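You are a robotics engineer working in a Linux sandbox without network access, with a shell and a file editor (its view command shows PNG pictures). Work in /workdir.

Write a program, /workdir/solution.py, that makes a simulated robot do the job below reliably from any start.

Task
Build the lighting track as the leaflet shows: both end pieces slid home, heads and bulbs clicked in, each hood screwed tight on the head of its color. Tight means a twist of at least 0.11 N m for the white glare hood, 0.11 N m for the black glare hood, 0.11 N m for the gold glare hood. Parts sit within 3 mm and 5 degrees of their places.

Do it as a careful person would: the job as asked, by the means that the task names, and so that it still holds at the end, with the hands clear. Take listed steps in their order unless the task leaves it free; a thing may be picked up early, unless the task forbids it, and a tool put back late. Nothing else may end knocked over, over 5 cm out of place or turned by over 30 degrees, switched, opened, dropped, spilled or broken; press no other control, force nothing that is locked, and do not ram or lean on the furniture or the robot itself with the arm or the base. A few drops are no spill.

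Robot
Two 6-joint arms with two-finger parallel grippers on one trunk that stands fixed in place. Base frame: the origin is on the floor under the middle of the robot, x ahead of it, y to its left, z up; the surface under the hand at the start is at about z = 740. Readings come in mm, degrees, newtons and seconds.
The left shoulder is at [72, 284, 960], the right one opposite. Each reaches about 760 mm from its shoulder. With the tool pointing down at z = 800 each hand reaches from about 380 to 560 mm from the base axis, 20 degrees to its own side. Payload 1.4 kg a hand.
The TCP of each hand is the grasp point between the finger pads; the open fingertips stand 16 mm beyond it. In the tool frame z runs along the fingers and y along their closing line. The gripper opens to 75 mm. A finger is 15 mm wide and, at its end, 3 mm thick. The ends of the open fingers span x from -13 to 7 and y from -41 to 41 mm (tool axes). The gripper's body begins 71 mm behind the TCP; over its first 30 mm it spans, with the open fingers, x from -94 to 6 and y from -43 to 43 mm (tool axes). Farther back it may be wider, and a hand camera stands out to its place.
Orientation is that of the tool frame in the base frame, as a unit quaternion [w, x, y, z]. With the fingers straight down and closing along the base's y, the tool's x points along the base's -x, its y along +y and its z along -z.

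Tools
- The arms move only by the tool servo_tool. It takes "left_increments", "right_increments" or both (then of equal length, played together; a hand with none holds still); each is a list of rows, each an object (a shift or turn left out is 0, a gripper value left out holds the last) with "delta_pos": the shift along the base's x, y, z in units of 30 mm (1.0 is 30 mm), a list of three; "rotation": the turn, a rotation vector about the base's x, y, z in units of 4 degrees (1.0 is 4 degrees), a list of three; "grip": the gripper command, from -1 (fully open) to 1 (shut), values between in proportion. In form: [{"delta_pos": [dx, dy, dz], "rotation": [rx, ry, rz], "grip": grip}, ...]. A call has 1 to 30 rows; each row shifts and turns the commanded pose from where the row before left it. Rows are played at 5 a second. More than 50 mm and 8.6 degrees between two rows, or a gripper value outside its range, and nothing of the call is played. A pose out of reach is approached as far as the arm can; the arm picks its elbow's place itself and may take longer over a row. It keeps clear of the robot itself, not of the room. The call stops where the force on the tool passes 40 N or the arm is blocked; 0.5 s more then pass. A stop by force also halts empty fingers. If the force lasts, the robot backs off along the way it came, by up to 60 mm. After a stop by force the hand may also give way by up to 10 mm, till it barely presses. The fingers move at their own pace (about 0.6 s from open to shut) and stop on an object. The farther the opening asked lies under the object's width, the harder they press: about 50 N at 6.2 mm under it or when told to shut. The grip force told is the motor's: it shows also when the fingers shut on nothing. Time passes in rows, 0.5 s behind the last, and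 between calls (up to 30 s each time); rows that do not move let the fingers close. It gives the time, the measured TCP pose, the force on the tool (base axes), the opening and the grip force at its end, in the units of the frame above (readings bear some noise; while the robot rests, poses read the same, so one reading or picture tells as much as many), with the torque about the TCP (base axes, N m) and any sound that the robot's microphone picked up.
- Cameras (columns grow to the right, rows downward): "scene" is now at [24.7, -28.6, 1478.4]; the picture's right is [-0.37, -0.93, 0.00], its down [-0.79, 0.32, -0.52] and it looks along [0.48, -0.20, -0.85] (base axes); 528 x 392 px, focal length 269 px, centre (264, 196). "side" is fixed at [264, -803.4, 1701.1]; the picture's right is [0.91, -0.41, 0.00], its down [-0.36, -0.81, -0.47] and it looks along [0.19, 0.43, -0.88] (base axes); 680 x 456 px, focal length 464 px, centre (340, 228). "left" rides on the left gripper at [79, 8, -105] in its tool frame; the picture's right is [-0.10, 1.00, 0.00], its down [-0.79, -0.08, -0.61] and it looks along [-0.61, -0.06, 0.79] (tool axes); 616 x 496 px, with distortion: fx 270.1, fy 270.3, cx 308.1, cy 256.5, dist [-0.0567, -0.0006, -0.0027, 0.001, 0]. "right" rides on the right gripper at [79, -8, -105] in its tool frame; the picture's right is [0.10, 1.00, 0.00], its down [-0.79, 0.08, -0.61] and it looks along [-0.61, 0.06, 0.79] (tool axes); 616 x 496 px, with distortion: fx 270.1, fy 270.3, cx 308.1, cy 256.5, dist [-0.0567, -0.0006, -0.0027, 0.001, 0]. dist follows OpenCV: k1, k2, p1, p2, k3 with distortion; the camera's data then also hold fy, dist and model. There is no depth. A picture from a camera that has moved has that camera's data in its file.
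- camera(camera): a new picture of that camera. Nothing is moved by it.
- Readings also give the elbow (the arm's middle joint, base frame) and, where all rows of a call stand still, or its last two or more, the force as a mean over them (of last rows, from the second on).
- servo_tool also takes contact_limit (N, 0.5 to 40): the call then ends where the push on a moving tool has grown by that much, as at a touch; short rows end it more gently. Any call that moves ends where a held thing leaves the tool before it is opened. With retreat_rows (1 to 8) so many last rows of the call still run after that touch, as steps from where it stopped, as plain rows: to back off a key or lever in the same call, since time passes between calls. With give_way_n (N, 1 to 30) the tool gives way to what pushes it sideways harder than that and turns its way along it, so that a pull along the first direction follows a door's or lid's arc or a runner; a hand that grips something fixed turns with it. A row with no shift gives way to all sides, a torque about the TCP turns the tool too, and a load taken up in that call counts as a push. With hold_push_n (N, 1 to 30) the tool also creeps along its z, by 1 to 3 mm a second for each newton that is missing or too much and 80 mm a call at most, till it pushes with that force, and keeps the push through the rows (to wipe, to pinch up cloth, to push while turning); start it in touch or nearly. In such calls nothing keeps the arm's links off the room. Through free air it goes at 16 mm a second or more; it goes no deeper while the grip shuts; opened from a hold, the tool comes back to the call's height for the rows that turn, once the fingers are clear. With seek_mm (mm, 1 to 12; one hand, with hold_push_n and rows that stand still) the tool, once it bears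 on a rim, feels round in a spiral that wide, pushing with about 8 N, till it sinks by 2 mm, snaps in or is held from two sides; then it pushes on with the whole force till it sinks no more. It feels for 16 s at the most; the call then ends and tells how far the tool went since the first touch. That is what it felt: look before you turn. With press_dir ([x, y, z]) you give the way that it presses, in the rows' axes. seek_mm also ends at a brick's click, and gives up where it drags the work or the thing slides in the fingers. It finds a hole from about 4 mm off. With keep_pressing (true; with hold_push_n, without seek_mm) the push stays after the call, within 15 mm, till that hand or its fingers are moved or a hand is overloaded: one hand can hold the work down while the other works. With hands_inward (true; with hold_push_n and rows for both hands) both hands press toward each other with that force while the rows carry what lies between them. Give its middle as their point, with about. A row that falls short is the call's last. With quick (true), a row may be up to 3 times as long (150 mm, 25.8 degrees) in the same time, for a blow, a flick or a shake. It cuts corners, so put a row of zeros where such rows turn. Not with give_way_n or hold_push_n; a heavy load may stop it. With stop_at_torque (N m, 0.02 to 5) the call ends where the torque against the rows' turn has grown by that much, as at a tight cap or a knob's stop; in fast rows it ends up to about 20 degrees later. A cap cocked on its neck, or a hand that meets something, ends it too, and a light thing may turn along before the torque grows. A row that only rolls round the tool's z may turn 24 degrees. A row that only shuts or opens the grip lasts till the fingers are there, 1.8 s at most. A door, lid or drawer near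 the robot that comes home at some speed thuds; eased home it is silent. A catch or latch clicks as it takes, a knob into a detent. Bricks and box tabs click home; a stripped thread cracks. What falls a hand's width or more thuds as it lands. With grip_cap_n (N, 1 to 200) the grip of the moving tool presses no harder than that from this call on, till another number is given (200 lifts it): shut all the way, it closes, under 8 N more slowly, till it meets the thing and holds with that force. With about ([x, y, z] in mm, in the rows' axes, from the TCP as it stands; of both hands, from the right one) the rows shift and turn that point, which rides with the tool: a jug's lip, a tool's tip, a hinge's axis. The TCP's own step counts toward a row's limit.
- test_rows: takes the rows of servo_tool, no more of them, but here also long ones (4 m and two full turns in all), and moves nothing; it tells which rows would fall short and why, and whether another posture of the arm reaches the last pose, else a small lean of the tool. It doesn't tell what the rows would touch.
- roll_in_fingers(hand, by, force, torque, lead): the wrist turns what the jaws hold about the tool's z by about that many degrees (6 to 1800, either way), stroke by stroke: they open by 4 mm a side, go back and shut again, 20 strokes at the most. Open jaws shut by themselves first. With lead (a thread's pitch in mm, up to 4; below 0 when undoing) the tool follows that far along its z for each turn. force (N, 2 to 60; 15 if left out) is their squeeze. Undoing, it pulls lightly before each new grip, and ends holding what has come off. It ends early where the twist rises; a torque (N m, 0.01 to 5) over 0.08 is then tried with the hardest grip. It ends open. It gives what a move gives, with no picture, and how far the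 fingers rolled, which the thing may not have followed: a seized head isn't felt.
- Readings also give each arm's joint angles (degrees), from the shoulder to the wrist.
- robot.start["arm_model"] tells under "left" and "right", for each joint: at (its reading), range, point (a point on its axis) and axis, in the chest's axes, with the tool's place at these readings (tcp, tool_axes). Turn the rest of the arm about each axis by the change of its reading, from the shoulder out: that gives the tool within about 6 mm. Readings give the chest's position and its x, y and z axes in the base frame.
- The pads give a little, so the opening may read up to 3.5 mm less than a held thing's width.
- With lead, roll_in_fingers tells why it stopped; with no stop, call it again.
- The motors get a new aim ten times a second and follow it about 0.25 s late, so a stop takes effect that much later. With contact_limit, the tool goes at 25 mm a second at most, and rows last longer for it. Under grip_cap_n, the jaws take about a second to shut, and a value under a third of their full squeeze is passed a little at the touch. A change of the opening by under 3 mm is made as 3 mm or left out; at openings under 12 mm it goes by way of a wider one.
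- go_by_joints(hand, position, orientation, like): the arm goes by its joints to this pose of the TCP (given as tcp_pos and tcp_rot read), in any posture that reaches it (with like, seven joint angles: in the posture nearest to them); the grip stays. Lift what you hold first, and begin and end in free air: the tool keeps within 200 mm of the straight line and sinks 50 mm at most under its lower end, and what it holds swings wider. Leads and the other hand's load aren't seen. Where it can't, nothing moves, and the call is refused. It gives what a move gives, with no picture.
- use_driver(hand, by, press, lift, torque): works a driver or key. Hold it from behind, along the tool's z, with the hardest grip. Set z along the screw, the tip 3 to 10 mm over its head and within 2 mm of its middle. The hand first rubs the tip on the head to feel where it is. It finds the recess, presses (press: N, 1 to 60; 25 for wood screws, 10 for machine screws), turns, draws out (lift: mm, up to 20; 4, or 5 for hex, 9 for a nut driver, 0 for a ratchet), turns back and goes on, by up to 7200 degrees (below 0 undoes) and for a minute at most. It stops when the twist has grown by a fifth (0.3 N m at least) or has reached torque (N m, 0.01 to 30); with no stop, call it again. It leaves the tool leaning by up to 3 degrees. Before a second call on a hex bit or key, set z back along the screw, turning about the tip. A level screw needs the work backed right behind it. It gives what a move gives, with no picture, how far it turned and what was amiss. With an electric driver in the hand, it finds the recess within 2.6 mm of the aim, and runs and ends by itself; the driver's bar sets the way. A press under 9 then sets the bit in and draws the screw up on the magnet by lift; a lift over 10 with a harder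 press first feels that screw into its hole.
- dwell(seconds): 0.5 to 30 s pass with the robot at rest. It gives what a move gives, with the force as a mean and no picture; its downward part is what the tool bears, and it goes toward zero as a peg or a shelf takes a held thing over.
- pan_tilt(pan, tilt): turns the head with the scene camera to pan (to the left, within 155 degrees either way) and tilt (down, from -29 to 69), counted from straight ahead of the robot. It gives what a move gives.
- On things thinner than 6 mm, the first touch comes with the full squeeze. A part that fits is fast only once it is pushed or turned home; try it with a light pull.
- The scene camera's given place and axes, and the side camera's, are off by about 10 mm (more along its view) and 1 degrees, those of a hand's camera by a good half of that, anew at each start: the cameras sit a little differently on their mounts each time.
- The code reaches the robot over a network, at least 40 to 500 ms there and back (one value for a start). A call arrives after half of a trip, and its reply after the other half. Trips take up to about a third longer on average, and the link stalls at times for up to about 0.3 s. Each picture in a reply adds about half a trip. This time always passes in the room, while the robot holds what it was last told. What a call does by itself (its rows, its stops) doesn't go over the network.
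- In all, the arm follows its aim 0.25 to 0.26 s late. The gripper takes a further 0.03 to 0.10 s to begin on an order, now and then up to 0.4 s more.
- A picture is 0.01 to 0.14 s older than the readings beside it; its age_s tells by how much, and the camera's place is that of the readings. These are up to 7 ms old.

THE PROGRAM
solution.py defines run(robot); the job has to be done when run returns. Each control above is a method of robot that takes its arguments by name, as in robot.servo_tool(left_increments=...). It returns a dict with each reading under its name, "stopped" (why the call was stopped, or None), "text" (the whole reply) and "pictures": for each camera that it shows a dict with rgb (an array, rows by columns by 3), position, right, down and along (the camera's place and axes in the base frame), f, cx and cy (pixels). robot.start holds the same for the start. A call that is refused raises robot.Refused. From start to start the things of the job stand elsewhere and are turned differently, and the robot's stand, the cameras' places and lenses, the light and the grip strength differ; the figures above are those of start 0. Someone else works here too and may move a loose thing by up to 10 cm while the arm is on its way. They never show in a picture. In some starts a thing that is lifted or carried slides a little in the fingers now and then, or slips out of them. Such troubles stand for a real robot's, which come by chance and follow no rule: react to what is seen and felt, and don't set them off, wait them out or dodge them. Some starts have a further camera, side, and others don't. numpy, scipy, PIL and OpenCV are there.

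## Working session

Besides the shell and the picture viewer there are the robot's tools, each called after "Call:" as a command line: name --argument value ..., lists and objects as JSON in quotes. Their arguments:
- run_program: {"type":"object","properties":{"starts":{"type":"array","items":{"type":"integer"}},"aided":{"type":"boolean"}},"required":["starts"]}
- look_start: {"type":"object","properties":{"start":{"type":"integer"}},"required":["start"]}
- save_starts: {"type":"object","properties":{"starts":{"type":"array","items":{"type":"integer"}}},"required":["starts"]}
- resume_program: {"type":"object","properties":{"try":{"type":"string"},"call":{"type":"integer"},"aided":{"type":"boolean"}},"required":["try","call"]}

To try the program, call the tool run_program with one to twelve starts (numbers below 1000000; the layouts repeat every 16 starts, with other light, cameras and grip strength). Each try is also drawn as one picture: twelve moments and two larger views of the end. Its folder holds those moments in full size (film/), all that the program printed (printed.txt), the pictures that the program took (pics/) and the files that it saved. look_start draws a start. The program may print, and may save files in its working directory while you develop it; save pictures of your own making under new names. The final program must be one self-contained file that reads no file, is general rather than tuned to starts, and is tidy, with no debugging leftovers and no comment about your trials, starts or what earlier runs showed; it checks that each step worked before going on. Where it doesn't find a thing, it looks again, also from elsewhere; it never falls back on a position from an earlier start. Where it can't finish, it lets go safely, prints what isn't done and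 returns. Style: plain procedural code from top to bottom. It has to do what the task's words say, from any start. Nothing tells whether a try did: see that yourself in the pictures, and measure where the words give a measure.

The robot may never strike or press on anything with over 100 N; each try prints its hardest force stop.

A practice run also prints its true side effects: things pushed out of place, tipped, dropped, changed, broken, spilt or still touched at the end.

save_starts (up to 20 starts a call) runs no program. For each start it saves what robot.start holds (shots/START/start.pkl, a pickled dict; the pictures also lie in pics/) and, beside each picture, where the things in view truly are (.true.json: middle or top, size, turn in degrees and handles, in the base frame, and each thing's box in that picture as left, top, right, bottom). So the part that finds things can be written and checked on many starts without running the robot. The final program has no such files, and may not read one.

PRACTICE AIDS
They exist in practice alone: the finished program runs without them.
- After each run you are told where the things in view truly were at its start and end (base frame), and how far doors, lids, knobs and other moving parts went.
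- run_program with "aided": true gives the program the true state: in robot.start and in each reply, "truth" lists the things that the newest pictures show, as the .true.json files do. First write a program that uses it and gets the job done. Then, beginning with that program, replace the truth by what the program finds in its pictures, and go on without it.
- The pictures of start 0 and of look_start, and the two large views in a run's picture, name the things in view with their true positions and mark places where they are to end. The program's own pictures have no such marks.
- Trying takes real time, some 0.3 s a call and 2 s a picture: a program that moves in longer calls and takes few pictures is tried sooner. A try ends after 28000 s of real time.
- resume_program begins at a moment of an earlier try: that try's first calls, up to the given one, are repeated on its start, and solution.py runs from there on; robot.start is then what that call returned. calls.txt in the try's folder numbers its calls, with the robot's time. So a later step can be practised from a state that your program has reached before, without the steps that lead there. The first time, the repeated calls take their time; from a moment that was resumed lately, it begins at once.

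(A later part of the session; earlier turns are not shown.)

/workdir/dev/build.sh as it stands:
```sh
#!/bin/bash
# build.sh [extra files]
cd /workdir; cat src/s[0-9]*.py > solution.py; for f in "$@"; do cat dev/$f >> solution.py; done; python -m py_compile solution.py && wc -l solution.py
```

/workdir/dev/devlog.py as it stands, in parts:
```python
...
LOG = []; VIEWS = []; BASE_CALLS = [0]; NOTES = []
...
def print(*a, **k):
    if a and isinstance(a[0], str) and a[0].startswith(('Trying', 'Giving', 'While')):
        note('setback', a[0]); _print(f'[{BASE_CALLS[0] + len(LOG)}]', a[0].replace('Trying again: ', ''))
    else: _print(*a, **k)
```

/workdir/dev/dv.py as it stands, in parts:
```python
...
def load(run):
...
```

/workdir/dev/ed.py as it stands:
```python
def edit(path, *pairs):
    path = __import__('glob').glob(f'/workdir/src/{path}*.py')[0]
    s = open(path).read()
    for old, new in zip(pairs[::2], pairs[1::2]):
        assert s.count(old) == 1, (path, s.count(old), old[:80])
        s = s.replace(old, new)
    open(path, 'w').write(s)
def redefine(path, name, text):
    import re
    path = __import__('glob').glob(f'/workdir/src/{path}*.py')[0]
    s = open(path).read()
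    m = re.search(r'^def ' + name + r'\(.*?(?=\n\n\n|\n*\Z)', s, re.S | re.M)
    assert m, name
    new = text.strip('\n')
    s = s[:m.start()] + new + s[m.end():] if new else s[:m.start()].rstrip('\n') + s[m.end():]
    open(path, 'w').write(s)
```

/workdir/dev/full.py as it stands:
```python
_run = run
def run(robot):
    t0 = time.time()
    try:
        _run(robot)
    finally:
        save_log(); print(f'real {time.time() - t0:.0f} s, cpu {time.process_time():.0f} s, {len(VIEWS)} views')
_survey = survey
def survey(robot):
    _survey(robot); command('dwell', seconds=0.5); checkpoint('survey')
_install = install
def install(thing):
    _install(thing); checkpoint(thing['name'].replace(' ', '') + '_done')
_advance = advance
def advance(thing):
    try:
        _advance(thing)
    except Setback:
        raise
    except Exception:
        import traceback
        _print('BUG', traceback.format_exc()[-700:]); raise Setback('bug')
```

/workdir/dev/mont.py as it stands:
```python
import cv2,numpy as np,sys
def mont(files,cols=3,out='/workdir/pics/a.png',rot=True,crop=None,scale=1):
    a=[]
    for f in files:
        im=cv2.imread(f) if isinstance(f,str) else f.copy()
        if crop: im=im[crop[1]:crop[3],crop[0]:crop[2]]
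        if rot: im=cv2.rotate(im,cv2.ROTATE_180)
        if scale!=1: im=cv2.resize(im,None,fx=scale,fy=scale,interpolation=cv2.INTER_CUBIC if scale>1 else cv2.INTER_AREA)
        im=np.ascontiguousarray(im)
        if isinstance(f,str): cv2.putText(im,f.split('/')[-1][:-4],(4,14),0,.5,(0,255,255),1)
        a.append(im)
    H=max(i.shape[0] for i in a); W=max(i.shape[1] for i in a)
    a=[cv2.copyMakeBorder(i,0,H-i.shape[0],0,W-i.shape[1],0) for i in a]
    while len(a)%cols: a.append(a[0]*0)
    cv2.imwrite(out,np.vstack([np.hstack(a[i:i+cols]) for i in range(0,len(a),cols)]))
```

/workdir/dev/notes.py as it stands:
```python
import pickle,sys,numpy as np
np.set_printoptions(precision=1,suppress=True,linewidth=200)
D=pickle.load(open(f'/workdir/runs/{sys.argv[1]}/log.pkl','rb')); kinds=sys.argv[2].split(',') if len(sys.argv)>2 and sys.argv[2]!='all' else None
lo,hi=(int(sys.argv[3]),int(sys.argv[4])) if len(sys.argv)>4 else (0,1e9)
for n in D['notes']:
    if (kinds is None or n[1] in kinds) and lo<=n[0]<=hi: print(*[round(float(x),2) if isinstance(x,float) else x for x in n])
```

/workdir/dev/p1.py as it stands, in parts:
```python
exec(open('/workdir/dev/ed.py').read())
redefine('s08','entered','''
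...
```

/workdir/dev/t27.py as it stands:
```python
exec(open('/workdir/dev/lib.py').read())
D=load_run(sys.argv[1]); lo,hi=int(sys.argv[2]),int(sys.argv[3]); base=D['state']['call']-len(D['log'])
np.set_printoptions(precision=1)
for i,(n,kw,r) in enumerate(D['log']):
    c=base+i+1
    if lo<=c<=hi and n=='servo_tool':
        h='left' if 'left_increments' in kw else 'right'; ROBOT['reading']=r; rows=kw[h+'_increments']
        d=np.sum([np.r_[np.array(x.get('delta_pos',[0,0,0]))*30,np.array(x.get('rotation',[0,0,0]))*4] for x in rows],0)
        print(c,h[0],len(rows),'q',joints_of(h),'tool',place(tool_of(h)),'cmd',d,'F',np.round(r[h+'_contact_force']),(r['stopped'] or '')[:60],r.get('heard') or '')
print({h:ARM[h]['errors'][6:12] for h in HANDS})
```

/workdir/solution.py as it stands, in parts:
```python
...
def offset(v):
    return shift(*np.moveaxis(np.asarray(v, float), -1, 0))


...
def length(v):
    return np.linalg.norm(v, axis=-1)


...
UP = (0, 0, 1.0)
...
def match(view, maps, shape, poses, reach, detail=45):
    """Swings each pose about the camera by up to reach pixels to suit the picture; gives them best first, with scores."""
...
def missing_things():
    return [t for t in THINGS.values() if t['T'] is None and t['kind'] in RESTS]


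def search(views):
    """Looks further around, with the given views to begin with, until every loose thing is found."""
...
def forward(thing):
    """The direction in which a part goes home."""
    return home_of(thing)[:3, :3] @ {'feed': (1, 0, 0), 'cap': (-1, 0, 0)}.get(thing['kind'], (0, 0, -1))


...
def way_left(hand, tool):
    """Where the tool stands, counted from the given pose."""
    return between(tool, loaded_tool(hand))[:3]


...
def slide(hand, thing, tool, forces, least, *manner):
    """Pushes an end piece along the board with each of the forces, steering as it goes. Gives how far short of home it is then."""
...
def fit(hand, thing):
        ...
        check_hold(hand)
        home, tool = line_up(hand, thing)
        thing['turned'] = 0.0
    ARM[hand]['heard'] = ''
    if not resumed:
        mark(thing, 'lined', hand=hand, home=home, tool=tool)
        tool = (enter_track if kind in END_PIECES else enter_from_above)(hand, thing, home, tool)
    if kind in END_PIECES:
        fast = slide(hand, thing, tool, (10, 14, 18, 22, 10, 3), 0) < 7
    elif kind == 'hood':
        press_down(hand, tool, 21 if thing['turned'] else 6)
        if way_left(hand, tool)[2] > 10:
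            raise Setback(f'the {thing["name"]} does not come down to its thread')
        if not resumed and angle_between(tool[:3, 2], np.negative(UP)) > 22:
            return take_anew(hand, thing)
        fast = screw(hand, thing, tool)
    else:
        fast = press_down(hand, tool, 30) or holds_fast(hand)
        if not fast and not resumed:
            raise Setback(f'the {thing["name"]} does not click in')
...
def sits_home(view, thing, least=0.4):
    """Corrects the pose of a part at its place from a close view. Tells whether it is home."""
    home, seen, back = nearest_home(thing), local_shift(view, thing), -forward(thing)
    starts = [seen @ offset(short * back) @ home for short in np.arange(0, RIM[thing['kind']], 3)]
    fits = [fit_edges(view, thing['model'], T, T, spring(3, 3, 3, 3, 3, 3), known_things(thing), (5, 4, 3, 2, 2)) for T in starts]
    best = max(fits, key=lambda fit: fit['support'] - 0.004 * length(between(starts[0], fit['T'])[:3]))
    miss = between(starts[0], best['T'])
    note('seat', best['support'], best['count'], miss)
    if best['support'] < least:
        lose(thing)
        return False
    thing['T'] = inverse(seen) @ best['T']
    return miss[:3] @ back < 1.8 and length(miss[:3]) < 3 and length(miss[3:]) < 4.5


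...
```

```bash
cd /workdir; export OMP_NUM_THREADS=1; cat > dev/t63.py <<'E'
# how well settle ended before each closing of the fingers, over a run
exec(open('/workdir/dev/lib.py').read())
for run in sorted(glob.glob(f'/workdir/runs/{sys.argv[1]}_start*/log.pkl')):
    D=pickle.load(open(run,'rb')); L=D['log']; out=[]
    for i,(n,kw,r) in enumerate(L):
        if n=='servo_tool':
            rows=list(kw.values())[0]
            if rows==[{'grip':1.0}]:
                k=0
                while L[i-1-k][0]=='servo_tool' and 'grip' not in list(L[i-1-k][1].values())[0][0]: k+=1
                if L[i-1-k][0]=='camera': out.append(k-1)
    print(run.split('/')[-2],out)
E
python dev/t63.py 028
```

```text
028_start16 [2, 2, 1, 0, 0, 4, 0, 3, 1, 3, 1, 3, 4, 4, 1, 4, 2, 0, 0]
028_start17 [3, 1, 3, 0, 1, 3, 0, 0, 4, 0, 2, 4, 4, 4, 0, 4]
028_start18 [2, 1, 3, 2, 4, 1, 4, 2, 0, 4, 0, 1, 2, 4, 4, 1]
028_start21 [4, 0, 3, 2, 0, 4, 2, 3, 3, 2, 1, 4, 4, 2, 0]
028_start22 [2, 1, 3, 2, 0, 3, 3, 4, 3, 4, 0, 0, 0]
028_start23 [1, 0, 1, 1, 1, 4, 4, 0, 0, 0, 4, 3, 2, 0, 2, 4, 2, 1, 0, 3, 0]
028_start25 [4]
028_start27 [1, 2, 1, 0, 2, 2, 2, 1, 4, 2, 1, 2, 0, 1, 2, 1, 2]
028_start28 [1, 1, 0, 0, 0, 0, 1, 0, 1, 2, 2, 4, 2, 0, 0, 2, 2, 0]
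028_start30 [4, 3, 4, 0, 0, 0, 2, 2, 0, 4, 0, 1, 2, 3, 1]
028_start31 [0, 0, 4, 2, 1, 2, 0, 1, 4, 0, 2, 0, 1, 1, 4, 3, 1, 1, 2, 0]
```

```bash
cd /workdir; export OMP_NUM_THREADS=1; cat > dev/t64.py <<'E'
# last true poses of the end pieces and heads against the track, over a run
exec(open('/workdir/dev/lib.py').read())
for run in sorted(glob.glob(f'/workdir/runs/{sys.argv[1]}_start*/log.pkl')):
    D=pickle.load(open(run,'rb')); last={}
    for n,kw,r in D['log']:
        for t in r.get('truth') or []: last[t['name']]=t
    tr=[t for n,t in last.items() if 'track' in n and 'head' not in n]
    print(run.split('/')[-2],[(t['name'],t.get('yaw')) for t in tr],[(n[:7],t['yaw'],t['tilt']) for n,t in last.items() if n in('power feed','end cap') or 'track head' in n])
E
python dev/t64.py 028; ls runs/028_start23 | head -40 | tr '\n' ' '
```

```text
028_start16 [] [('power f', -90.0, 0), ('end cap', -90.0, 0), ('white t', 89.0, 0), ('black t', 46.0, 92), ('gold tr', 90.0, 0)]
028_start17 [] [('power f', -90.0, 0), ('end cap', -90.0, 0), ('white t', 89.0, 0), ('black t', 89.0, 0), ('gold tr', 89.0, 0)]
028_start18 [] [('power f', -90.0, 0), ('end cap', -90.0, 0), ('white t', 89.0, 1), ('black t', 89.0, 1), ('gold tr', 89.0, 0)]
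028_start21 [] [('power f', -90.0, 0), ('end cap', -89.0, 0), ('white t', 89.0, 0), ('black t', 89.0, 0), ('gold tr', 89.0, 0)]
028_start22 [] [('power f', -90.0, 0), ('end cap', -90.0, 0), ('white t', 89.0, 0), ('black t', 89.0, 0), ('gold tr', 89.0, 0)]
028_start23 [] [('power f', -87.0, 0), ('end cap', -90.0, 0), ('white t', 89.0, 0), ('black t', 89.0, 1), ('gold tr', 89.0, 0)]
028_start25 [] [('power f', -23.0, 0), ('end cap', -141.0, 0), ('white t', -112.0, 74), ('black t', -36.0, 74), ('gold tr', -86.0, 74)]
028_start27 [] [('power f', -90.0, 0), ('end cap', -90.0, 0), ('white t', 89.0, 1), ('black t', 89.0, 1), ('gold tr', 89.0, 0)]
028_start28 [] [('power f', -90.0, 0), ('end cap', -89.0, 0), ('white t', 89.0, 1), ('black t', 89.0, 0), ('gold tr', 89.0, 0)]
028_start30 [] [('power f', -90.0, 0), ('end cap', -90.0, 0), ('white t', 89.0, 0), ('black t', 89.0, 0), ('gold tr', 89.0, 0)]
028_start31 [] [('power f', -90.0, 0), ('end cap', -90.0, 0), ('white t', 89.0, 0), ('black t', 89.0, 0), ('gold tr', 89.0, 0)]
calls.txt ck_blackhead_done.pkl ck_blackhead_lined.pkl ck_blackhood_done.pkl ck_blackhood_lined.pkl ck_bulb1_done.pkl ck_bulb1_lined.pkl ck_bulb2_done.pkl ck_bulb2_lined.pkl ck_bulb3_done.pkl ck_bulb3_lined.pkl ck_endcap_done.pkl ck_endcap_lined.pkl ck_goldhead_done.pkl ck_goldhead_lined.pkl ck_goldhood_done.pkl ck_goldhood_lined.pkl ck_powerfeed_done.pkl ck_powerfeed_lined.pkl ck_survey.pkl ck_whitehead_done.pkl ck_whitehead_lined.pkl ck_whitehood_done.pkl ck_whitehood_lined.pkl film film.png log.pkl pics printed.txt solution.py 
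```

```bash
cd /workdir; export OMP_NUM_THREADS=1; python dev/notes.py 028_start23 leg,land,slide,seat,hold,setback | sed -n 1,24p; python - <<'E'
import pickle
D=pickle.load(open('/workdir/runs/028_start23/log.pkl','rb')); prev=None
for i,(n,kw,r) in enumerate(D['log']):
    for t in r.get('truth') or []:
        if t['name']=='power feed' and (t['centre'],t['yaw'])!=prev: prev=(t['centre'],t['yaw']); print(i+1,prev,t['tilt'])
E
```

```text
38 leg black head left 5.12 True 11.44
50 hold 0.7
57 leg power feed left 0.98 False 0.0
66 hold 0.85
68 hold 0.88
72 hold 0.91
77 land (0, 2) [ 0.1 18.2  0.8  1.9  0.2 -0.2]
78 slide 2 [-1.2 11.8  0.7  1.5 -0.1  0. ]
79 slide 3 [-1.2 10.6  1.7  3.  -0.  -0.1]
80 slide 4 [-0.8 10.6  1.6  2.7  0.5 -0.1]
81 slide 5 [-0.6  0.2 -0.1 -0.7  0.4 -0.4]
82 slide 7 [ 0.2 -1.8  0.8 -0.4  0.2 -0.1]
83 slide 10 [-1.7 -1.4 -0.   0.2  0.3 -0.1]
84 slide 14 [-3.2 -1.6 -1.3  0.5  0.5 -0.2]
85 slide 18 [-1.5  0.1 -0.6  1.   0.7 -0.3]
86 slide 22 [-5.3 -1.1 -2.8  1.1  1.  -0.3]
87 slide 10 [-1.3 -2.2 -0.2 -0.4  0.1 -0.2]
88 slide 3 [-1.1 -3.4 -0.1 -0.7 -0.1 -0.1]
91 seat 1.0 84.0 [-1.4  1.3 -0.6  1.3 -0.3  2.3]
91 leg end cap left 11.89 True 10.0
101 hold 0.84
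108 leg end cap left 7.59 True 5.0
118 hold 0.91
125 leg end cap right 7.58 True 0.0
1 ([286.0, 363.0, 753.0], -108.0) 0
65 ([286.0, 363.0, 807.0], -108.0) 0
67 ([462.0, 453.0, 805.0], -90.0) 1
69 ([460.0, 452.0, 769.0], -90.0) 0
70 ([460.0, 452.0, 767.0], -90.0) 0
71 ([461.0, 452.0, 767.0], -90.0) 0
73 ([457.0, 448.0, 770.0], -90.0) 1
74 ([460.0, 449.0, 769.0], -90.0) 2
75 ([461.0, 450.0, 771.0], -90.0) 2
76 ([460.0, 450.0, 768.0], -90.0) 2
77 ([460.0, 450.0, 766.0], -90.0) 2
78 ([459.0, 445.0, 766.0], -90.0) 2
79 ([460.0, 445.0, 766.0], -90.0) 3
80 ([461.0, 444.0, 766.0], -90.0) 3
81 ([461.0, 432.0, 765.0], -90.0) 1
82 ([461.0, 430.0, 765.0], -90.0) 1
83 ([460.0, 430.0, 765.0], -90.0) 1
87 ([461.0, 430.0, 765.0], -90.0) 1
89 ([460.0, 431.0, 765.0], -87.0) 0
```

```bash
cd /workdir; export OMP_NUM_THREADS=1; cat > dev/t65.py <<'E'
import pickle,glob,sys,numpy as np
np.set_printoptions(precision=1,suppress=True,linewidth=170)
R={}
for r in sys.argv[1:]:
  for run in sorted(glob.glob(f'/workdir/runs/{r}_start*/log.pkl')):
    D=pickle.load(open(run,'rb')); name=None
    for n in D['notes']:
        if n[1]=='leg': name=n[2]
        if n[1]=='seat': R.setdefault('end' if name in('power feed','end cap') else name.split()[0] if 'bulb' in name else name.split()[1],[]).append(np.r_[n[2],n[4]])
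for k,v in R.items():
    v=np.array(v); print(k,len(v),'support min',v[:,0].min().round(2),'\n mean',v[:,1:].mean(0),'sd',v[:,1:].std(0),'max',abs(v[:,1:]).max(0))
    print(' lengths',np.sort(np.linalg.norm(v[:,1:4],axis=1))[-6:],'angles',np.sort(np.linalg.norm(v[:,4:],axis=1))[-6:],'yaw',np.sort(abs(v[:,6]))[-6:])
E
python dev/t65.py 027 028; python dev/t27.py 028_start23 86 91
```

```text
end 43 support min 0.84 
 mean [ 0.2  0.  -0.4 -0.2 -0.4  0.1] sd [0.5 0.7 0.5 1.7 0.7 0.5] max [1.4 2.  1.7 2.4 2.3 2.3]
 lengths [1.3 1.3 1.5 1.6 2.  2.8] angles [2.6 2.6 2.6 2.7 2.8 3.1] yaw [0.7 0.7 0.7 1.  1.  2.3]
head 63 support min 0.44 
 mean [ 0.   0.  -0.2 -0.1 -0.3  0.1] sd [0.5 0.5 0.4 0.3 0.4 0.5] max [1.7 1.4 1.6 1.4 1.1 1.3]
 lengths [1.2 1.4 1.5 1.8 2.  2.2] angles [1.2 1.2 1.3 1.3 1.4 2.1] yaw [0.9 1.  1.1 1.2 1.2 1.3]
bulb 63 support min 0.69 
 mean [-0.3 -0.1 -0.5 -0.  -0.1  0. ] sd [0.4 0.3 0.5 0.3 0.3 0. ] max [1.2 0.8 1.6 1.6 1.3 0. ]
 lengths [1.2 1.3 1.3 1.4 1.6 1.6] angles [0.7 0.9 0.9 0.9 1.4 1.6] yaw [0. 0. 0. 0. 0. 0.]
hood 61 support min 0.14 
 mean [-0.2  0.1 -0.4  0.   0.   0. ] sd [0.7 0.5 0.8 0.5 0.7 0. ] max [2.  1.7 2.8 1.1 2.2 0. ]
 lengths [1.8 1.9 2.  2.6 2.6 2.8] angles [1.3 1.5 1.5 1.7 1.7 2.2] yaw [0. 0. 0. 0. 0. 0.]
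86 l 5 q [-24.3  45.4  89.4  42.6  90.3  64.8] tool [460.4 421.  772.9] cmd [ -3.1 -14.2   6.1  -4.3   0.6   0.2] F [ 0. 19.  8.]  
87 l 5 q [-24.6  45.5  88.7  42.7  90.8  64.6] tool [462.8 425.9 774.2] cmd [  9.9  44.3 -15.5  13.   -1.6  -0.3] F [-2.  9.  8.]  
88 l 5 q [-24.5  45.5  88.7  42.4  91.5  64.7] tool [463.1 428.4 773.9] cmd [ 6.2 27.7 -4.8  7.6 -0.8  0.4] F [-5.  2.  8.]  
89 l 1 q [-24.7  45.3  88.4  42.3  91.6  64.5] tool [464.7 430.7 775.6] cmd [0 0 0 0 0 0] F [-0.  1.  0.]  
90 l 10 q [-24.4  40.4  84.2  52.3  91.2  64.9] tool [462.9 427.1 828.1] cmd [ 6.3  3.9 61.8  1.2 -1.5  0.5] F [ 4.  2. -2.]  
{'left': array([-0.7,  0.2,  0.2,  3.7, -1.1,  0.1]), 'right': array([ 0.2, -0.8, -0.6,  4.1, -1.9, -1.8])}
```

```bash
cd /workdir; export OMP_NUM_THREADS=1; cat > dev/p2.py <<'E'
exec(open('/workdir/dev/ed.py').read())
edit('s10',"""        fast = slide(hand, thing, tool, (10, 14, 18, 22, 10, 3), 0) < 7
""","""        fast = slide(hand, thing, tool, (10, 14, 18, 22, 10, 3), 0) < 7
        aside = way_left(hand, tool) * abs(np.cross(UP, forward(thing)))
        slide(hand, thing, offset(aside) @ tool, (3,), 0)   # so that the hand does not spring sideways when it opens
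""",
"length(miss[:3]) < 3 and length(miss[3:]) < 4.5","length(miss[:3]) < 3 and length(miss[3:]) < 4.5 and abs(miss[5]) < 3")
E
python dev/p2.py; cat >> dev/full.py <<'E'
import faulthandler, resource
_FAULT = open('fault.txt', 'w'); faulthandler.enable(_FAULT)
_note = note
def note(*a):
    _note(*a)
    if a[0] in ('leg', 'ck', 'setback', 'stage'):
        _FAULT.write(f'{BASE_CALLS[0] + len(LOG)} {a[:3]} cpu {time.process_time():.0f} mem {resource.getrusage(0).ru_maxrss // 1024}\n'); _FAULT.flush()
_find_things = find_things
def find_things(views):
    note('stage', 'find_things', len(views)); _find_things(views); note('stage', 'found', len(missing_things()))
E
cat > dev/final.py <<'E'
import glob,re
s=''.join(open(f).read() for f in sorted(glob.glob('/workdir/src/s[0-9]*.py')))
s=''.join(l for l in s.splitlines(True) if not re.match(r'\s*(note|mark)\(',l))
assert not re.search(r'\b(note|mark)\(',s)
compile(s,'solution.py','exec'); open('/workdir/solution.py','w').write(s); print(len(s.splitlines()),'lines')
E
python dev/final.py; dev/build.sh devlog.py full.py; rm -rf src_029; cp -r src src_029
```

```text
2247 lines
2356 solution.py
```

Call:
run_program --starts '[24,25,32,19,20,26,29,40,41,33,37,44]' --aided true

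```text
start 24: the program ran to its end; ended at 293 s after 101 calls; force stops 0; side effects: none; picture: runs/029_start24/film.png
truly, at the start (base frame, mm): power feed middle [387.0, 462.0, 753.0], turned 83.0 degrees; end cap middle [745.0, -94.0, 753.0], turned -12.0 degrees; white track head middle [469.0, 198.0, 766.0], turned 40.0 degrees; black track head middle [465.0, 336.0, 766.0], turned -24.0 degrees; gold track head middle [546.0, 287.0, 777.0], turned 89.0 degrees; spot bulb middle [513.0, -185.0, 765.0], turned 167.0 degrees; spot bulb middle [507.0, 63.0, 765.0], turned -32.0 degrees; spot bulb middle [776.0, -358.0, 765.0], turned -143.0 degrees; white glare hood middle [458.0, -340.0, 763.0], turned 117.0 degrees; black glare hood middle [700.0, 57.0, 763.0], turned 5.0 degrees; gold glare hood middle [516.0, -477.0, 763.0], turned -146.0 degrees; head block middle [661.0, 290.0, 751.0], turned -90.0 degrees
truly, at the end (base frame, mm): power feed middle [561.0, 230.0, 765.0], turned -90.0 degrees; end cap middle [745.0, -94.0, 753.0], turned -12.0 degrees; white track head middle [469.0, 198.0, 766.0], turned 40.0 degrees; black track head middle [465.0, 336.0, 766.0], turned -24.0 degrees; gold track head middle [374.0, -66.0, 766.0], turned -2.0 degrees; spot bulb middle [513.0, -185.0, 765.0], turned 167.0 degrees; spot bulb middle [507.0, 63.0, 765.0], turned -32.0 degrees; spot bulb middle [776.0, -358.0, 765.0], turned -143.0 degrees; white glare hood middle [458.0, -340.0, 763.0], turned 117.0 degrees; black glare hood middle [700.0, 57.0, 763.0], turned 5.0 degrees; gold glare hood middle [516.0, -477.0, 763.0], turned -146.0 degrees
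[98] no way to take the end cap to its place.
[98] no way to take the end cap to its place.
[98] no way to take the end cap to its place.
[98] no way to take the end cap to its place.
[98] no way to take the end cap to its place.
[98] no way to take the end cap to its place.
[98] no way to take the end cap to its place.
[98] no way to take the end cap to its place.
[98] no way to take the end cap to its place.
[98] no way to take the end cap to its place.
[98] no way to take the end cap to its place.
[98] no way to take the end cap to its place.
[98] Giving up: the end cap could not be fitted.
Not done: end cap, white head, black head, gold head, bulb 1, bulb 2, bulb 3, white hood, black hood, gold hood.
real 451 s, cpu 72 s, 26 views

start 25: the program ran to its end; ended at 1641 s after 824 calls; force stops 0; side effects: none; picture: runs/029_start25/film.png
truly, at the start (base frame, mm): power feed middle [499.0, 796.0, 753.0], turned -18.0 degrees; end cap middle [510.0, 41.0, 753.0], turned -141.0 degrees; white track head middle [525.0, 424.0, 766.0], turned -112.0 degrees; black track head middle [613.0, 592.0, 766.0], turned -36.0 degrees; gold track head middle [310.0, 738.0, 766.0], turned -86.0 degrees; spot bulb middle [300.0, 515.0, 765.0], turned 57.0 degrees; spot bulb middle [256.0, 268.0, 765.0], turned -22.0 degrees; spot bulb middle [594.0, 331.0, 765.0], turned -109.0 degrees; white glare hood middle [606.0, 184.0, 763.0], turned -58.0 degrees; black glare hood middle [238.0, 166.0, 763.0], turned -36.0 degrees; gold glare hood middle [534.0, -130.0, 763.0], turned 76.0 degrees
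truly, at the end (base frame, mm): power feed middle [411.0, 580.0, 765.0], turned -90.0 degrees; end cap middle [411.0, 177.0, 765.0], turned -90.0 degrees; white track head middle [411.0, 480.0, 806.0], turned 89.0 degrees; black track head middle [411.0, 370.0, 806.0], turned 89.0 degrees; gold track head middle [411.0, 260.0, 806.0], turned 89.0 degrees; spot bulb middle [411.0, 480.0, 844.0], turned 145.0 degrees; spot bulb middle [411.0, 260.0, 844.0], turned -114.0 degrees; spot bulb middle [411.0, 370.0, 844.0], turned -96.0 degrees; white glare hood middle [411.0, 480.0, 865.0], turned -15.0 degrees; black glare hood middle [411.0, 370.0, 865.0], turned 83.0 degrees; gold glare hood middle [411.0, 260.0, 865.0], turned 165.0 degrees
The lighting track is built.
real 2392 s, cpu 103 s, 108 views

start 32: the program ran to its end; ended at 1683 s after 875 calls; force stops 0; side effects: none; picture: runs/029_start32/film.png
truly, at the start (base frame, mm): power feed middle [280.0, -79.0, 753.0], turned 136.0 degrees; end cap middle [605.0, -658.0, 753.0], turned 122.0 degrees; white track head middle [379.0, -250.0, 766.0], turned -128.0 degrees; black track head middle [663.0, -86.0, 766.0], turned -49.0 degrees; gold track head middle [554.0, 172.0, 769.0], turned 137.0 degrees; spot bulb middle [570.0, -255.0, 765.0], turned 7.0 degrees; spot bulb middle [699.0, -237.0, 765.0], turned 111.0 degrees; spot bulb middle [325.0, -575.0, 765.0], turned 64.0 degrees; white glare hood middle [511.0, -670.0, 763.0], turned -12.0 degrees; black glare hood middle [666.0, -425.0, 763.0], turned -151.0 degrees; gold glare hood middle [285.0, -682.0, 763.0], turned -23.0 degrees; head block middle [554.0, -10.0, 751.0], turned -93.0 degrees; bulb block middle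 [558.0, -415.0, 751.0], turned -90.0 degrees
truly, at the end (base frame, mm): power feed middle [461.0, -70.0, 765.0], turned -90.0 degrees; end cap middle [461.0, -473.0, 765.0], turned -90.0 degrees; white track head middle [461.0, -169.0, 806.0], turned 89.0 degrees; black track head middle [461.0, -280.0, 806.0], turned 89.0 degrees; gold track head middle [461.0, -389.0, 806.0], turned 89.0 degrees; spot bulb middle [462.0, -280.0, 844.0], turned 6.0 degrees; spot bulb middle [461.0, -169.0, 844.0], turned 154.0 degrees; spot bulb middle [462.0, -389.0, 844.0], turned 153.0 degrees; white glare hood middle [461.0, -169.0, 865.0], turned 106.0 degrees; black glare hood middle [462.0, -280.0, 865.0], turned -77.0 degrees; gold glare hood middle [462.0, -389.0, 865.0], turned 166.0 degrees
[152] the fingers do not get round the end cap.
The lighting track is built.
real 2460 s, cpu 108 s, 119 views

start 19: the program ran to its end; ended at 1619 s after 788 calls; force stops 0; side effects: none; picture: runs/029_start19/film.png
truly, at the start (base frame, mm): power feed middle [254.0, 302.0, 753.0], turned 58.0 degrees; end cap middle [286.0, 26.0, 753.0], turned 87.0 degrees; white track head middle [297.0, 178.0, 766.0], turned 166.0 degrees; black track head middle [613.0, 266.0, 766.0], turned -64.0 degrees; gold track head middle [587.0, 369.0, 766.0], turned -33.0 degrees; spot bulb middle [451.0, -222.0, 765.0], turned -29.0 degrees; spot bulb middle [626.0, -115.0, 765.0], turned -33.0 degrees; spot bulb middle [582.0, 114.0, 765.0], turned -58.0 degrees; white glare hood middle [466.0, -326.0, 763.0], turned -136.0 degrees; black glare hood middle [288.0, -210.0, 763.0], turned 10.0 degrees; gold glare hood middle [307.0, -399.0, 763.0], turned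 -38.0 degrees; bulb block middle [508.0, -65.0, 751.0], turned -90.0 degrees; head block middle [503.0, 317.0, 751.0], turned -85.0 degrees
truly, at the end (base frame, mm): power feed middle [411.0, 280.0, 765.0], turned -90.0 degrees; end cap middle [412.0, -124.0, 765.0], turned -88.0 degrees; white track head middle [411.0, 180.0, 806.0], turned 89.0 degrees; black track head middle [411.0, 71.0, 806.0], turned 89.0 degrees; gold track head middle [411.0, -40.0, 806.0], turned 89.0 degrees; spot bulb middle [411.0, -40.0, 844.0], turned -107.0 degrees; spot bulb middle [411.0, 71.0, 844.0], turned -65.0 degrees; spot bulb middle [411.0, 180.0, 844.0], turned -105.0 degrees; white glare hood middle [411.0, 180.0, 865.0], turned -123.0 degrees; black glare hood middle [411.0, 71.0, 865.0], turned 69.0 degrees; gold glare hood middle [411.0, -39.0, 865.0], turned -26.0 degrees
The lighting track is built.
real 2584 s, cpu 97 s, 97 views

start 20: the program ran to its end; ended at 1459 s after 733 calls; force stops 0; side effects: none; picture: runs/029_start20/film.png
truly, at the start (base frame, mm): power feed middle [225.0, 49.0, 753.0], turned 122.0 degrees; end cap middle [241.0, -472.0, 753.0], turned -120.0 degrees; white track head middle [475.0, 325.0, 766.0], turned 100.0 degrees; black track head middle [403.0, 218.0, 766.0], turned 44.0 degrees; gold track head middle [487.0, -39.0, 769.0], turned 15.0 degrees; spot bulb middle [622.0, 49.0, 765.0], turned -131.0 degrees; spot bulb middle [315.0, -225.0, 765.0], turned 151.0 degrees; spot bulb middle [409.0, -507.0, 765.0], turned 38.0 degrees; white glare hood middle [610.0, -488.0, 763.0], turned 139.0 degrees; black glare hood middle [501.0, -537.0, 763.0], turned -104.0 degrees; gold glare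 hood middle [498.0, -450.0, 763.0], turned -10.0 degrees; bulb block middle [508.0, -265.0, 751.0], turned -90.0 degrees; head block middle [511.0, 140.0, 751.0], turned -90.0 degrees
truly, at the end (base frame, mm): power feed middle [412.0, 80.0, 765.0], turned -90.0 degrees; end cap middle [411.0, -323.0, 765.0], turned -90.0 degrees; white track head middle [411.0, -19.0, 806.0], turned 89.0 degrees; black track head middle [411.0, -130.0, 806.0], turned 89.0 degrees; gold track head middle [411.0, -240.0, 806.0], turned 89.0 degrees; spot bulb middle [411.0, -19.0, 844.0], turned -147.0 degrees; spot bulb middle [411.0, -130.0, 844.0], turned -180.0 degrees; spot bulb middle [412.0, -240.0, 844.0], turned 82.0 degrees; white glare hood middle [411.0, -18.0, 866.0], turned -148.0 degrees; black glare hood middle [411.0, -129.0, 865.0], turned -47.0 degrees; gold glare hood middle [412.0, -240.0, 865.0], turned 65.0 degrees
The lighting track is built.
real 2251 s, cpu 88 s, 92 views

start 26: the program ran to its end; ended at 1576 s after 769 calls; force stops 0; side effects: none; picture: runs/029_start26/film.png
truly, at the start (base frame, mm): power feed middle [220.0, 436.0, 753.0], turned 8.0 degrees; end cap middle [356.0, -64.0, 753.0], turned -49.0 degrees; white track head middle [330.0, 218.0, 766.0], turned -150.0 degrees; black track head middle [595.0, 501.0, 766.0], turned -21.0 degrees; gold track head middle [353.0, 705.0, 766.0], turned -137.0 degrees; spot bulb middle [597.0, 220.0, 765.0], turned -138.0 degrees; spot bulb middle [502.0, 358.0, 765.0], turned -91.0 degrees; spot bulb middle [213.0, 185.0, 765.0], turned -154.0 degrees; white glare hood middle [532.0, -187.0, 763.0], turned 55.0 degrees; black glare hood middle [607.0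, -69.0, 763.0], turned 66.0 degrees; gold glare hood middle [342.0, -214.0, 763.0], turned 120.0 degrees; head block middle [511.0, 540.0, 751.0], turned -90.0 degrees; bulb block middle [540.0, 206.0, 751.0], turned -87.0 degrees
truly, at the end (base frame, mm): power feed middle [412.0, 480.0, 765.0], turned -91.0 degrees; end cap middle [411.0, 77.0, 765.0], turned -90.0 degrees; white track head middle [411.0, 380.0, 806.0], turned 89.0 degrees; black track head middle [411.0, 270.0, 806.0], turned 89.0 degrees; gold track head middle [411.0, 160.0, 806.0], turned 89.0 degrees; spot bulb middle [411.0, 270.0, 844.0], turned 72.0 degrees; spot bulb middle [411.0, 380.0, 844.0], turned -1.0 degrees; spot bulb middle [412.0, 160.0, 844.0], turned 71.0 degrees; white glare hood middle [412.0, 380.0, 865.0], turned 129.0 degrees; black glare hood middle [411.0, 270.0, 865.0], turned 158.0 degrees; gold glare hood middle [412.0, 160.0, 865.0], turned 180.0 degrees; head block middle [509.0, 540.0, 751.0], turned -91.0 degrees
The lighting track is built.
real 2397 s, cpu 85 s, 93 views

start 29: the program ran to its end; ended at 1610 s after 821 calls; force stops 0; side effects: none; picture: runs/029_start29/film.png
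truly, at the start (base frame, mm): power feed middle [463.0, 522.0, 753.0], turned -53.0 degrees; end cap middle [260.0, -162.0, 753.0], turned -37.0 degrees; white track head middle [539.0, 115.0, 771.0], turned 34.0 degrees; black track head middle [644.0, 222.0, 766.0], turned 20.0 degrees; gold track head middle [468.0, 422.0, 766.0], turned -158.0 degrees; spot bulb middle [330.0, 242.0, 765.0], turned 68.0 degrees; spot bulb middle [645.0, -24.0, 765.0], turned -57.0 degrees; spot bulb middle [642.0, -118.0, 765.0], turned 152.0 degrees; white glare hood middle [714.0, -256.0, 763.0], turned 26.0 degrees; black glare hood middle [509.0, -504.0, 763.0], turned 38.0 degrees; gold glare hood middle [308.0, -420.0, 763.0], turned -117.0 degrees
truly, at the end (base frame, mm): power feed middle [461.0, 230.0, 765.0], turned -90.0 degrees; end cap middle [462.0, -173.0, 765.0], turned -90.0 degrees; white track head middle [462.0, 130.0, 806.0], turned 89.0 degrees; black track head middle [461.0, 20.0, 806.0], turned 89.0 degrees; gold track head middle [461.0, -90.0, 806.0], turned 89.0 degrees; spot bulb middle [462.0, 130.0, 844.0], turned 111.0 degrees; spot bulb middle [461.0, 20.0, 844.0], turned -72.0 degrees; spot bulb middle [460.0, -90.0, 844.0], turned 75.0 degrees; white glare hood middle [463.0, 130.0, 865.0], turned 99.0 degrees; black glare hood middle [461.0, 20.0, 865.0], turned 82.0 degrees; gold glare hood middle [460.0, -90.0, 865.0], turned -70.0 degrees
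The lighting track is built.
real 2455 s, cpu 96 s, 100 views

start 40: the program ran to its end; ended at 298 s after 112 calls; force stops 0; side effects: none; picture: runs/029_start40/film.png
truly, at the start (base frame, mm): power feed middle [387.0, 462.0, 753.0], turned 83.0 degrees; end cap middle [745.0, -94.0, 753.0], turned -12.0 degrees; white track head middle [469.0, 198.0, 766.0], turned 40.0 degrees; black track head middle [465.0, 336.0, 766.0], turned -24.0 degrees; gold track head middle [546.0, 287.0, 777.0], turned 89.0 degrees; spot bulb middle [513.0, -185.0, 765.0], turned 167.0 degrees; spot bulb middle [507.0, 63.0, 765.0], turned -32.0 degrees; spot bulb middle [776.0, -358.0, 765.0], turned -143.0 degrees; white glare hood middle [458.0, -340.0, 763.0], turned 117.0 degrees; black glare hood middle [700.0, 57.0, 763.0], turned 5.0 degrees; gold glare hood middle [516.0, -477.0, 763.0], turned -146.0 degrees; head block middle [661.0, 290.0, 751.0], turned -90.0 degrees
truly, at the end (base frame, mm): power feed middle [561.0, 230.0, 765.0], turned -90.0 degrees; end cap middle [745.0, -94.0, 753.0], turned -12.0 degrees; white track head middle [469.0, 198.0, 766.0], turned 40.0 degrees; black track head middle [465.0, 336.0, 766.0], turned -24.0 degrees; gold track head middle [367.0, -80.0, 766.0], turned -2.0 degrees; spot bulb middle [513.0, -185.0, 765.0], turned 167.0 degrees; spot bulb middle [507.0, 63.0, 765.0], turned -32.0 degrees; spot bulb middle [776.0, -358.0, 765.0], turned -143.0 degrees; white glare hood middle [458.0, -340.0, 763.0], turned 117.0 degrees; black glare hood middle [700.0, 57.0, 763.0], turned 5.0 degrees; gold glare hood middle [516.0, -477.0, 763.0], turned -146.0 degrees
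[109] no way to take the end cap to its place.
[109] no way to take the end cap to its place.
[109] no way to take the end cap to its place.
[109] no way to take the end cap to its place.
[109] no way to take the end cap to its place.
[109] no way to take the end cap to its place.
[109] no way to take the end cap to its place.
[109] no way to take the end cap to its place.
[109] no way to take the end cap to its place.
[109] no way to take the end cap to its place.
[109] no way to take the end cap to its place.
[109] no way to take the end cap to its place.
[109] Giving up: the end cap could not be fitted.
Not done: end cap, white head, black head, gold head, bulb 1, bulb 2, bulb 3, white hood, black hood, gold hood.
real 477 s, cpu 72 s, 29 views

start 41: the program ran to its end; ended at 1757 s after 832 calls; force stops 0; side effects: none; picture: runs/029_start41/film.png
truly, at the start (base frame, mm): power feed middle [499.0, 796.0, 753.0], turned -18.0 degrees; end cap middle [510.0, 41.0, 753.0], turned -141.0 degrees; white track head middle [525.0, 424.0, 766.0], turned -112.0 degrees; black track head middle [613.0, 592.0, 766.0], turned -36.0 degrees; gold track head middle [310.0, 738.0, 766.0], turned -86.0 degrees; spot bulb middle [300.0, 515.0, 765.0], turned 57.0 degrees; spot bulb middle [256.0, 268.0, 765.0], turned -22.0 degrees; spot bulb middle [594.0, 331.0, 765.0], turned -109.0 degrees; white glare hood middle [606.0, 184.0, 763.0], turned -58.0 degrees; black glare hood middle [238.0, 166.0, 763.0], turned -36.0 degrees; gold glare hood middle [534.0, -130.0, 763.0], turned 76.0 degrees; bulb block middle [508.0, 235.0, 751.0], turned -90.0 degrees; head block middle [522.0, 607.0, 751.0], turned -87.0 degrees
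truly, at the end (base frame, mm): power feed middle [411.0, 580.0, 765.0], turned -90.0 degrees; end cap middle [411.0, 177.0, 765.0], turned -90.0 degrees; white track head middle [411.0, 480.0, 806.0], turned -91.0 degrees; black track head middle [411.0, 370.0, 806.0], turned 89.0 degrees; gold track head middle [411.0, 260.0, 806.0], turned 89.0 degrees; spot bulb middle [412.0, 481.0, 844.0], turned 146.0 degrees; spot bulb middle [411.0, 260.0, 844.0], turned 67.0 degrees; spot bulb middle [411.0, 370.0, 844.0], turned 85.0 degrees; white glare hood middle [412.0, 481.0, 865.0], turned -23.0 degrees; black glare hood middle [411.0, 370.0, 865.0], turned 83.0 degrees; gold glare hood middle [411.0, 260.0, 865.0], turned 150.0 degrees
[68] the power feed cannot be taken as planned.
[201] the white head slipped out of the fingers.
The lighting track is built.
real 2591 s, cpu 193 s, 114 views

start 33: the program ran to its end; ended at 1996 s after 973 calls; force stops 0; side effects: none; picture: runs/029_start33/film.png
truly, at the start (base frame, mm): power feed middle [322.0, -56.0, 753.0], turned -88.0 degrees; end cap middle [418.0, -23.0, 753.0], turned 97.0 degrees; white track head middle [408.0, 287.0, 766.0], turned -125.0 degrees; black track head middle [659.0, 369.0, 769.0], turned 97.0 degrees; gold track head middle [555.0, 242.0, 766.0], turned 166.0 degrees; spot bulb middle [726.0, -80.0, 765.0], turned -11.0 degrees; spot bulb middle [662.0, -201.0, 765.0], turned -144.0 degrees; spot bulb middle [611.0, -23.0, 765.0], turned 30.0 degrees; white glare hood middle [562.0, -448.0, 763.0], turned 1.0 degrees; black glare hood middle [596.0, -563.0, 763.0], turned -160.0 degrees; gold glare hood middle [440.0, -459.0, 763.0], turned -157.0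 degrees
truly, at the end (base frame, mm): power feed middle [511.0, 130.0, 765.0], turned -90.0 degrees; end cap middle [511.0, -273.0, 765.0], turned -90.0 degrees; white track head middle [511.0, 30.0, 806.0], turned 89.0 degrees; black track head middle [511.0, -80.0, 806.0], turned 89.0 degrees; gold track head middle [511.0, -189.0, 806.0], turned 89.0 degrees; spot bulb middle [511.0, -81.0, 844.0], turned 17.0 degrees; spot bulb middle [511.0, -189.0, 844.0], turned -71.0 degrees; spot bulb middle [511.0, 30.0, 844.0], turned 73.0 degrees; white glare hood middle [512.0, 30.0, 865.0], turned 165.0 degrees; black glare hood middle [511.0, -81.0, 865.0], turned -41.0 degrees; gold glare hood middle [511.0, -189.0, 865.0], turned -43.0 degrees
[260] the fingers missed the black head.
[263] the black head is not where it was.
The lighting track is built.
real 2780 s, cpu 111 s, 115 views

start 37: the program ran to its end; ended at 510 s after 222 calls; force stops 0; side effects: none; picture: runs/029_start37/film.png
truly, at the start (base frame, mm): power feed middle [364.0, 546.0, 753.0], turned 119.0 degrees; end cap middle [362.0, -202.0, 753.0], turned -61.0 degrees; white track head middle [334.0, 260.0, 768.0], turned 98.0 degrees; black track head middle [385.0, 404.0, 778.0], turned 180.0 degrees; gold track head middle [641.0, 474.0, 766.0], turned -6.0 degrees; spot bulb middle [517.0, 228.0, 765.0], turned 152.0 degrees; spot bulb middle [612.0, 196.0, 765.0], turned -147.0 degrees; spot bulb middle [292.0, -285.0, 765.0], turned 59.0 degrees; white glare hood middle [490.0, -291.0, 763.0], turned 36.0 degrees; black glare hood middle [625.0, -159.0, 763.0], turned 124.0 degrees; gold glare hood middle [267.0, 120.0, 763.0], turned -51.0 degrees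; head block middle [574.0, 453.0, 751.0], turned -89.0 degrees
truly, at the end (base frame, mm): power feed middle [411.0, 380.0, 765.0], turned -90.0 degrees; end cap middle [412.0, -24.0, 765.0], turned -89.0 degrees; white track head middle [411.0, 280.0, 806.0], turned 90.0 degrees; black track head middle [411.0, 170.0, 806.0], turned 90.0 degrees; gold track head middle [641.0, 474.0, 766.0], turned -6.0 degrees; spot bulb middle [517.0, 228.0, 765.0], turned 152.0 degrees; spot bulb middle [612.0, 196.0, 765.0], turned -147.0 degrees; spot bulb middle [292.0, -285.0, 765.0], turned 59.0 degrees; white glare hood middle [490.0, -291.0, 763.0], turned 36.0 degrees; black glare hood middle [625.0, -159.0, 763.0], turned 124.0 degrees; gold glare hood middle [267.0, 120.0, 763.0], turned -51.0 degrees
[220] no way to take the gold head to its place.
[220] no way to take the gold head to its place.
[220] no way to take the gold head to its place.
[220] no way to take the gold head to its place.
[220] no way to take the gold head to its place.
[220] no way to take the gold head to its place.
[220] no way to take the gold head to its place.
[220] no way to take the gold head to its place.
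[220] no way to take the gold head to its place.
[220] no way to take the gold head to its place.
[220] no way to take the gold head to its place.
[220] no way to take the gold head to its place.
[220] Giving up: the gold head could not be fitted.
Not done: gold head, bulb 1, bulb 2, bulb 3, white hood, black hood, gold hood.
real 801 s, cpu 103 s, 48 views

start 44: the program ran to its end; ended at 1605 s after 760 calls; force stops 0; side effects: none; picture: runs/029_start44/film.png
truly, at the start (base frame, mm): power feed middle [227.0, 446.0, 753.0], turned -47.0 degrees; end cap middle [292.0, -231.0, 753.0], turned -80.0 degrees; white track head middle [438.0, 550.0, 766.0], turned 123.0 degrees; black track head middle [348.0, 363.0, 768.0], turned -17.0 degrees; gold track head middle [331.0, 217.0, 767.0], turned -44.0 degrees; spot bulb middle [579.0, 118.0, 765.0], turned 83.0 degrees; spot bulb middle [585.0, 370.0, 765.0], turned -108.0 degrees; spot bulb middle [554.0, -175.0, 765.0], turned 54.0 degrees; white glare hood middle [652.0, -179.0, 763.0], turned -4.0 degrees; black glare hood middle [600.0, -35.0, 763.0], turned 14.0 degrees; gold glare hood middle [381.0, -246.0, 763.0], turned 177.0 degrees; head block middle [498.0, 365.0, 751.0], turned -88.0 degrees; bulb block middle [508.0, 35.0, 751.0], turned -90.0 degrees
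truly, at the end (base frame, mm): power feed middle [411.0, 380.0, 765.0], turned -90.0 degrees; end cap middle [412.0, -24.0, 765.0], turned -89.0 degrees; white track head middle [411.0, 280.0, 806.0], turned 89.0 degrees; black track head middle [411.0, 170.0, 806.0], turned 89.0 degrees; gold track head middle [411.0, 60.0, 806.0], turned 89.0 degrees; spot bulb middle [411.0, 170.0, 844.0], turned -173.0 degrees; spot bulb middle [411.0, 280.0, 844.0], turned 41.0 degrees; spot bulb middle [412.0, 60.0, 844.0], turned 7.0 degrees; white glare hood middle [412.0, 280.0, 865.0], turned 144.0 degrees; black glare hood middle [412.0, 170.0, 865.0], turned 118.0 degrees; gold glare hood middle [412.0, 60.0, 865.0], turned -50.0 degrees
The lighting track is built.
real 2494 s, cpu 107 s, 112 views
```

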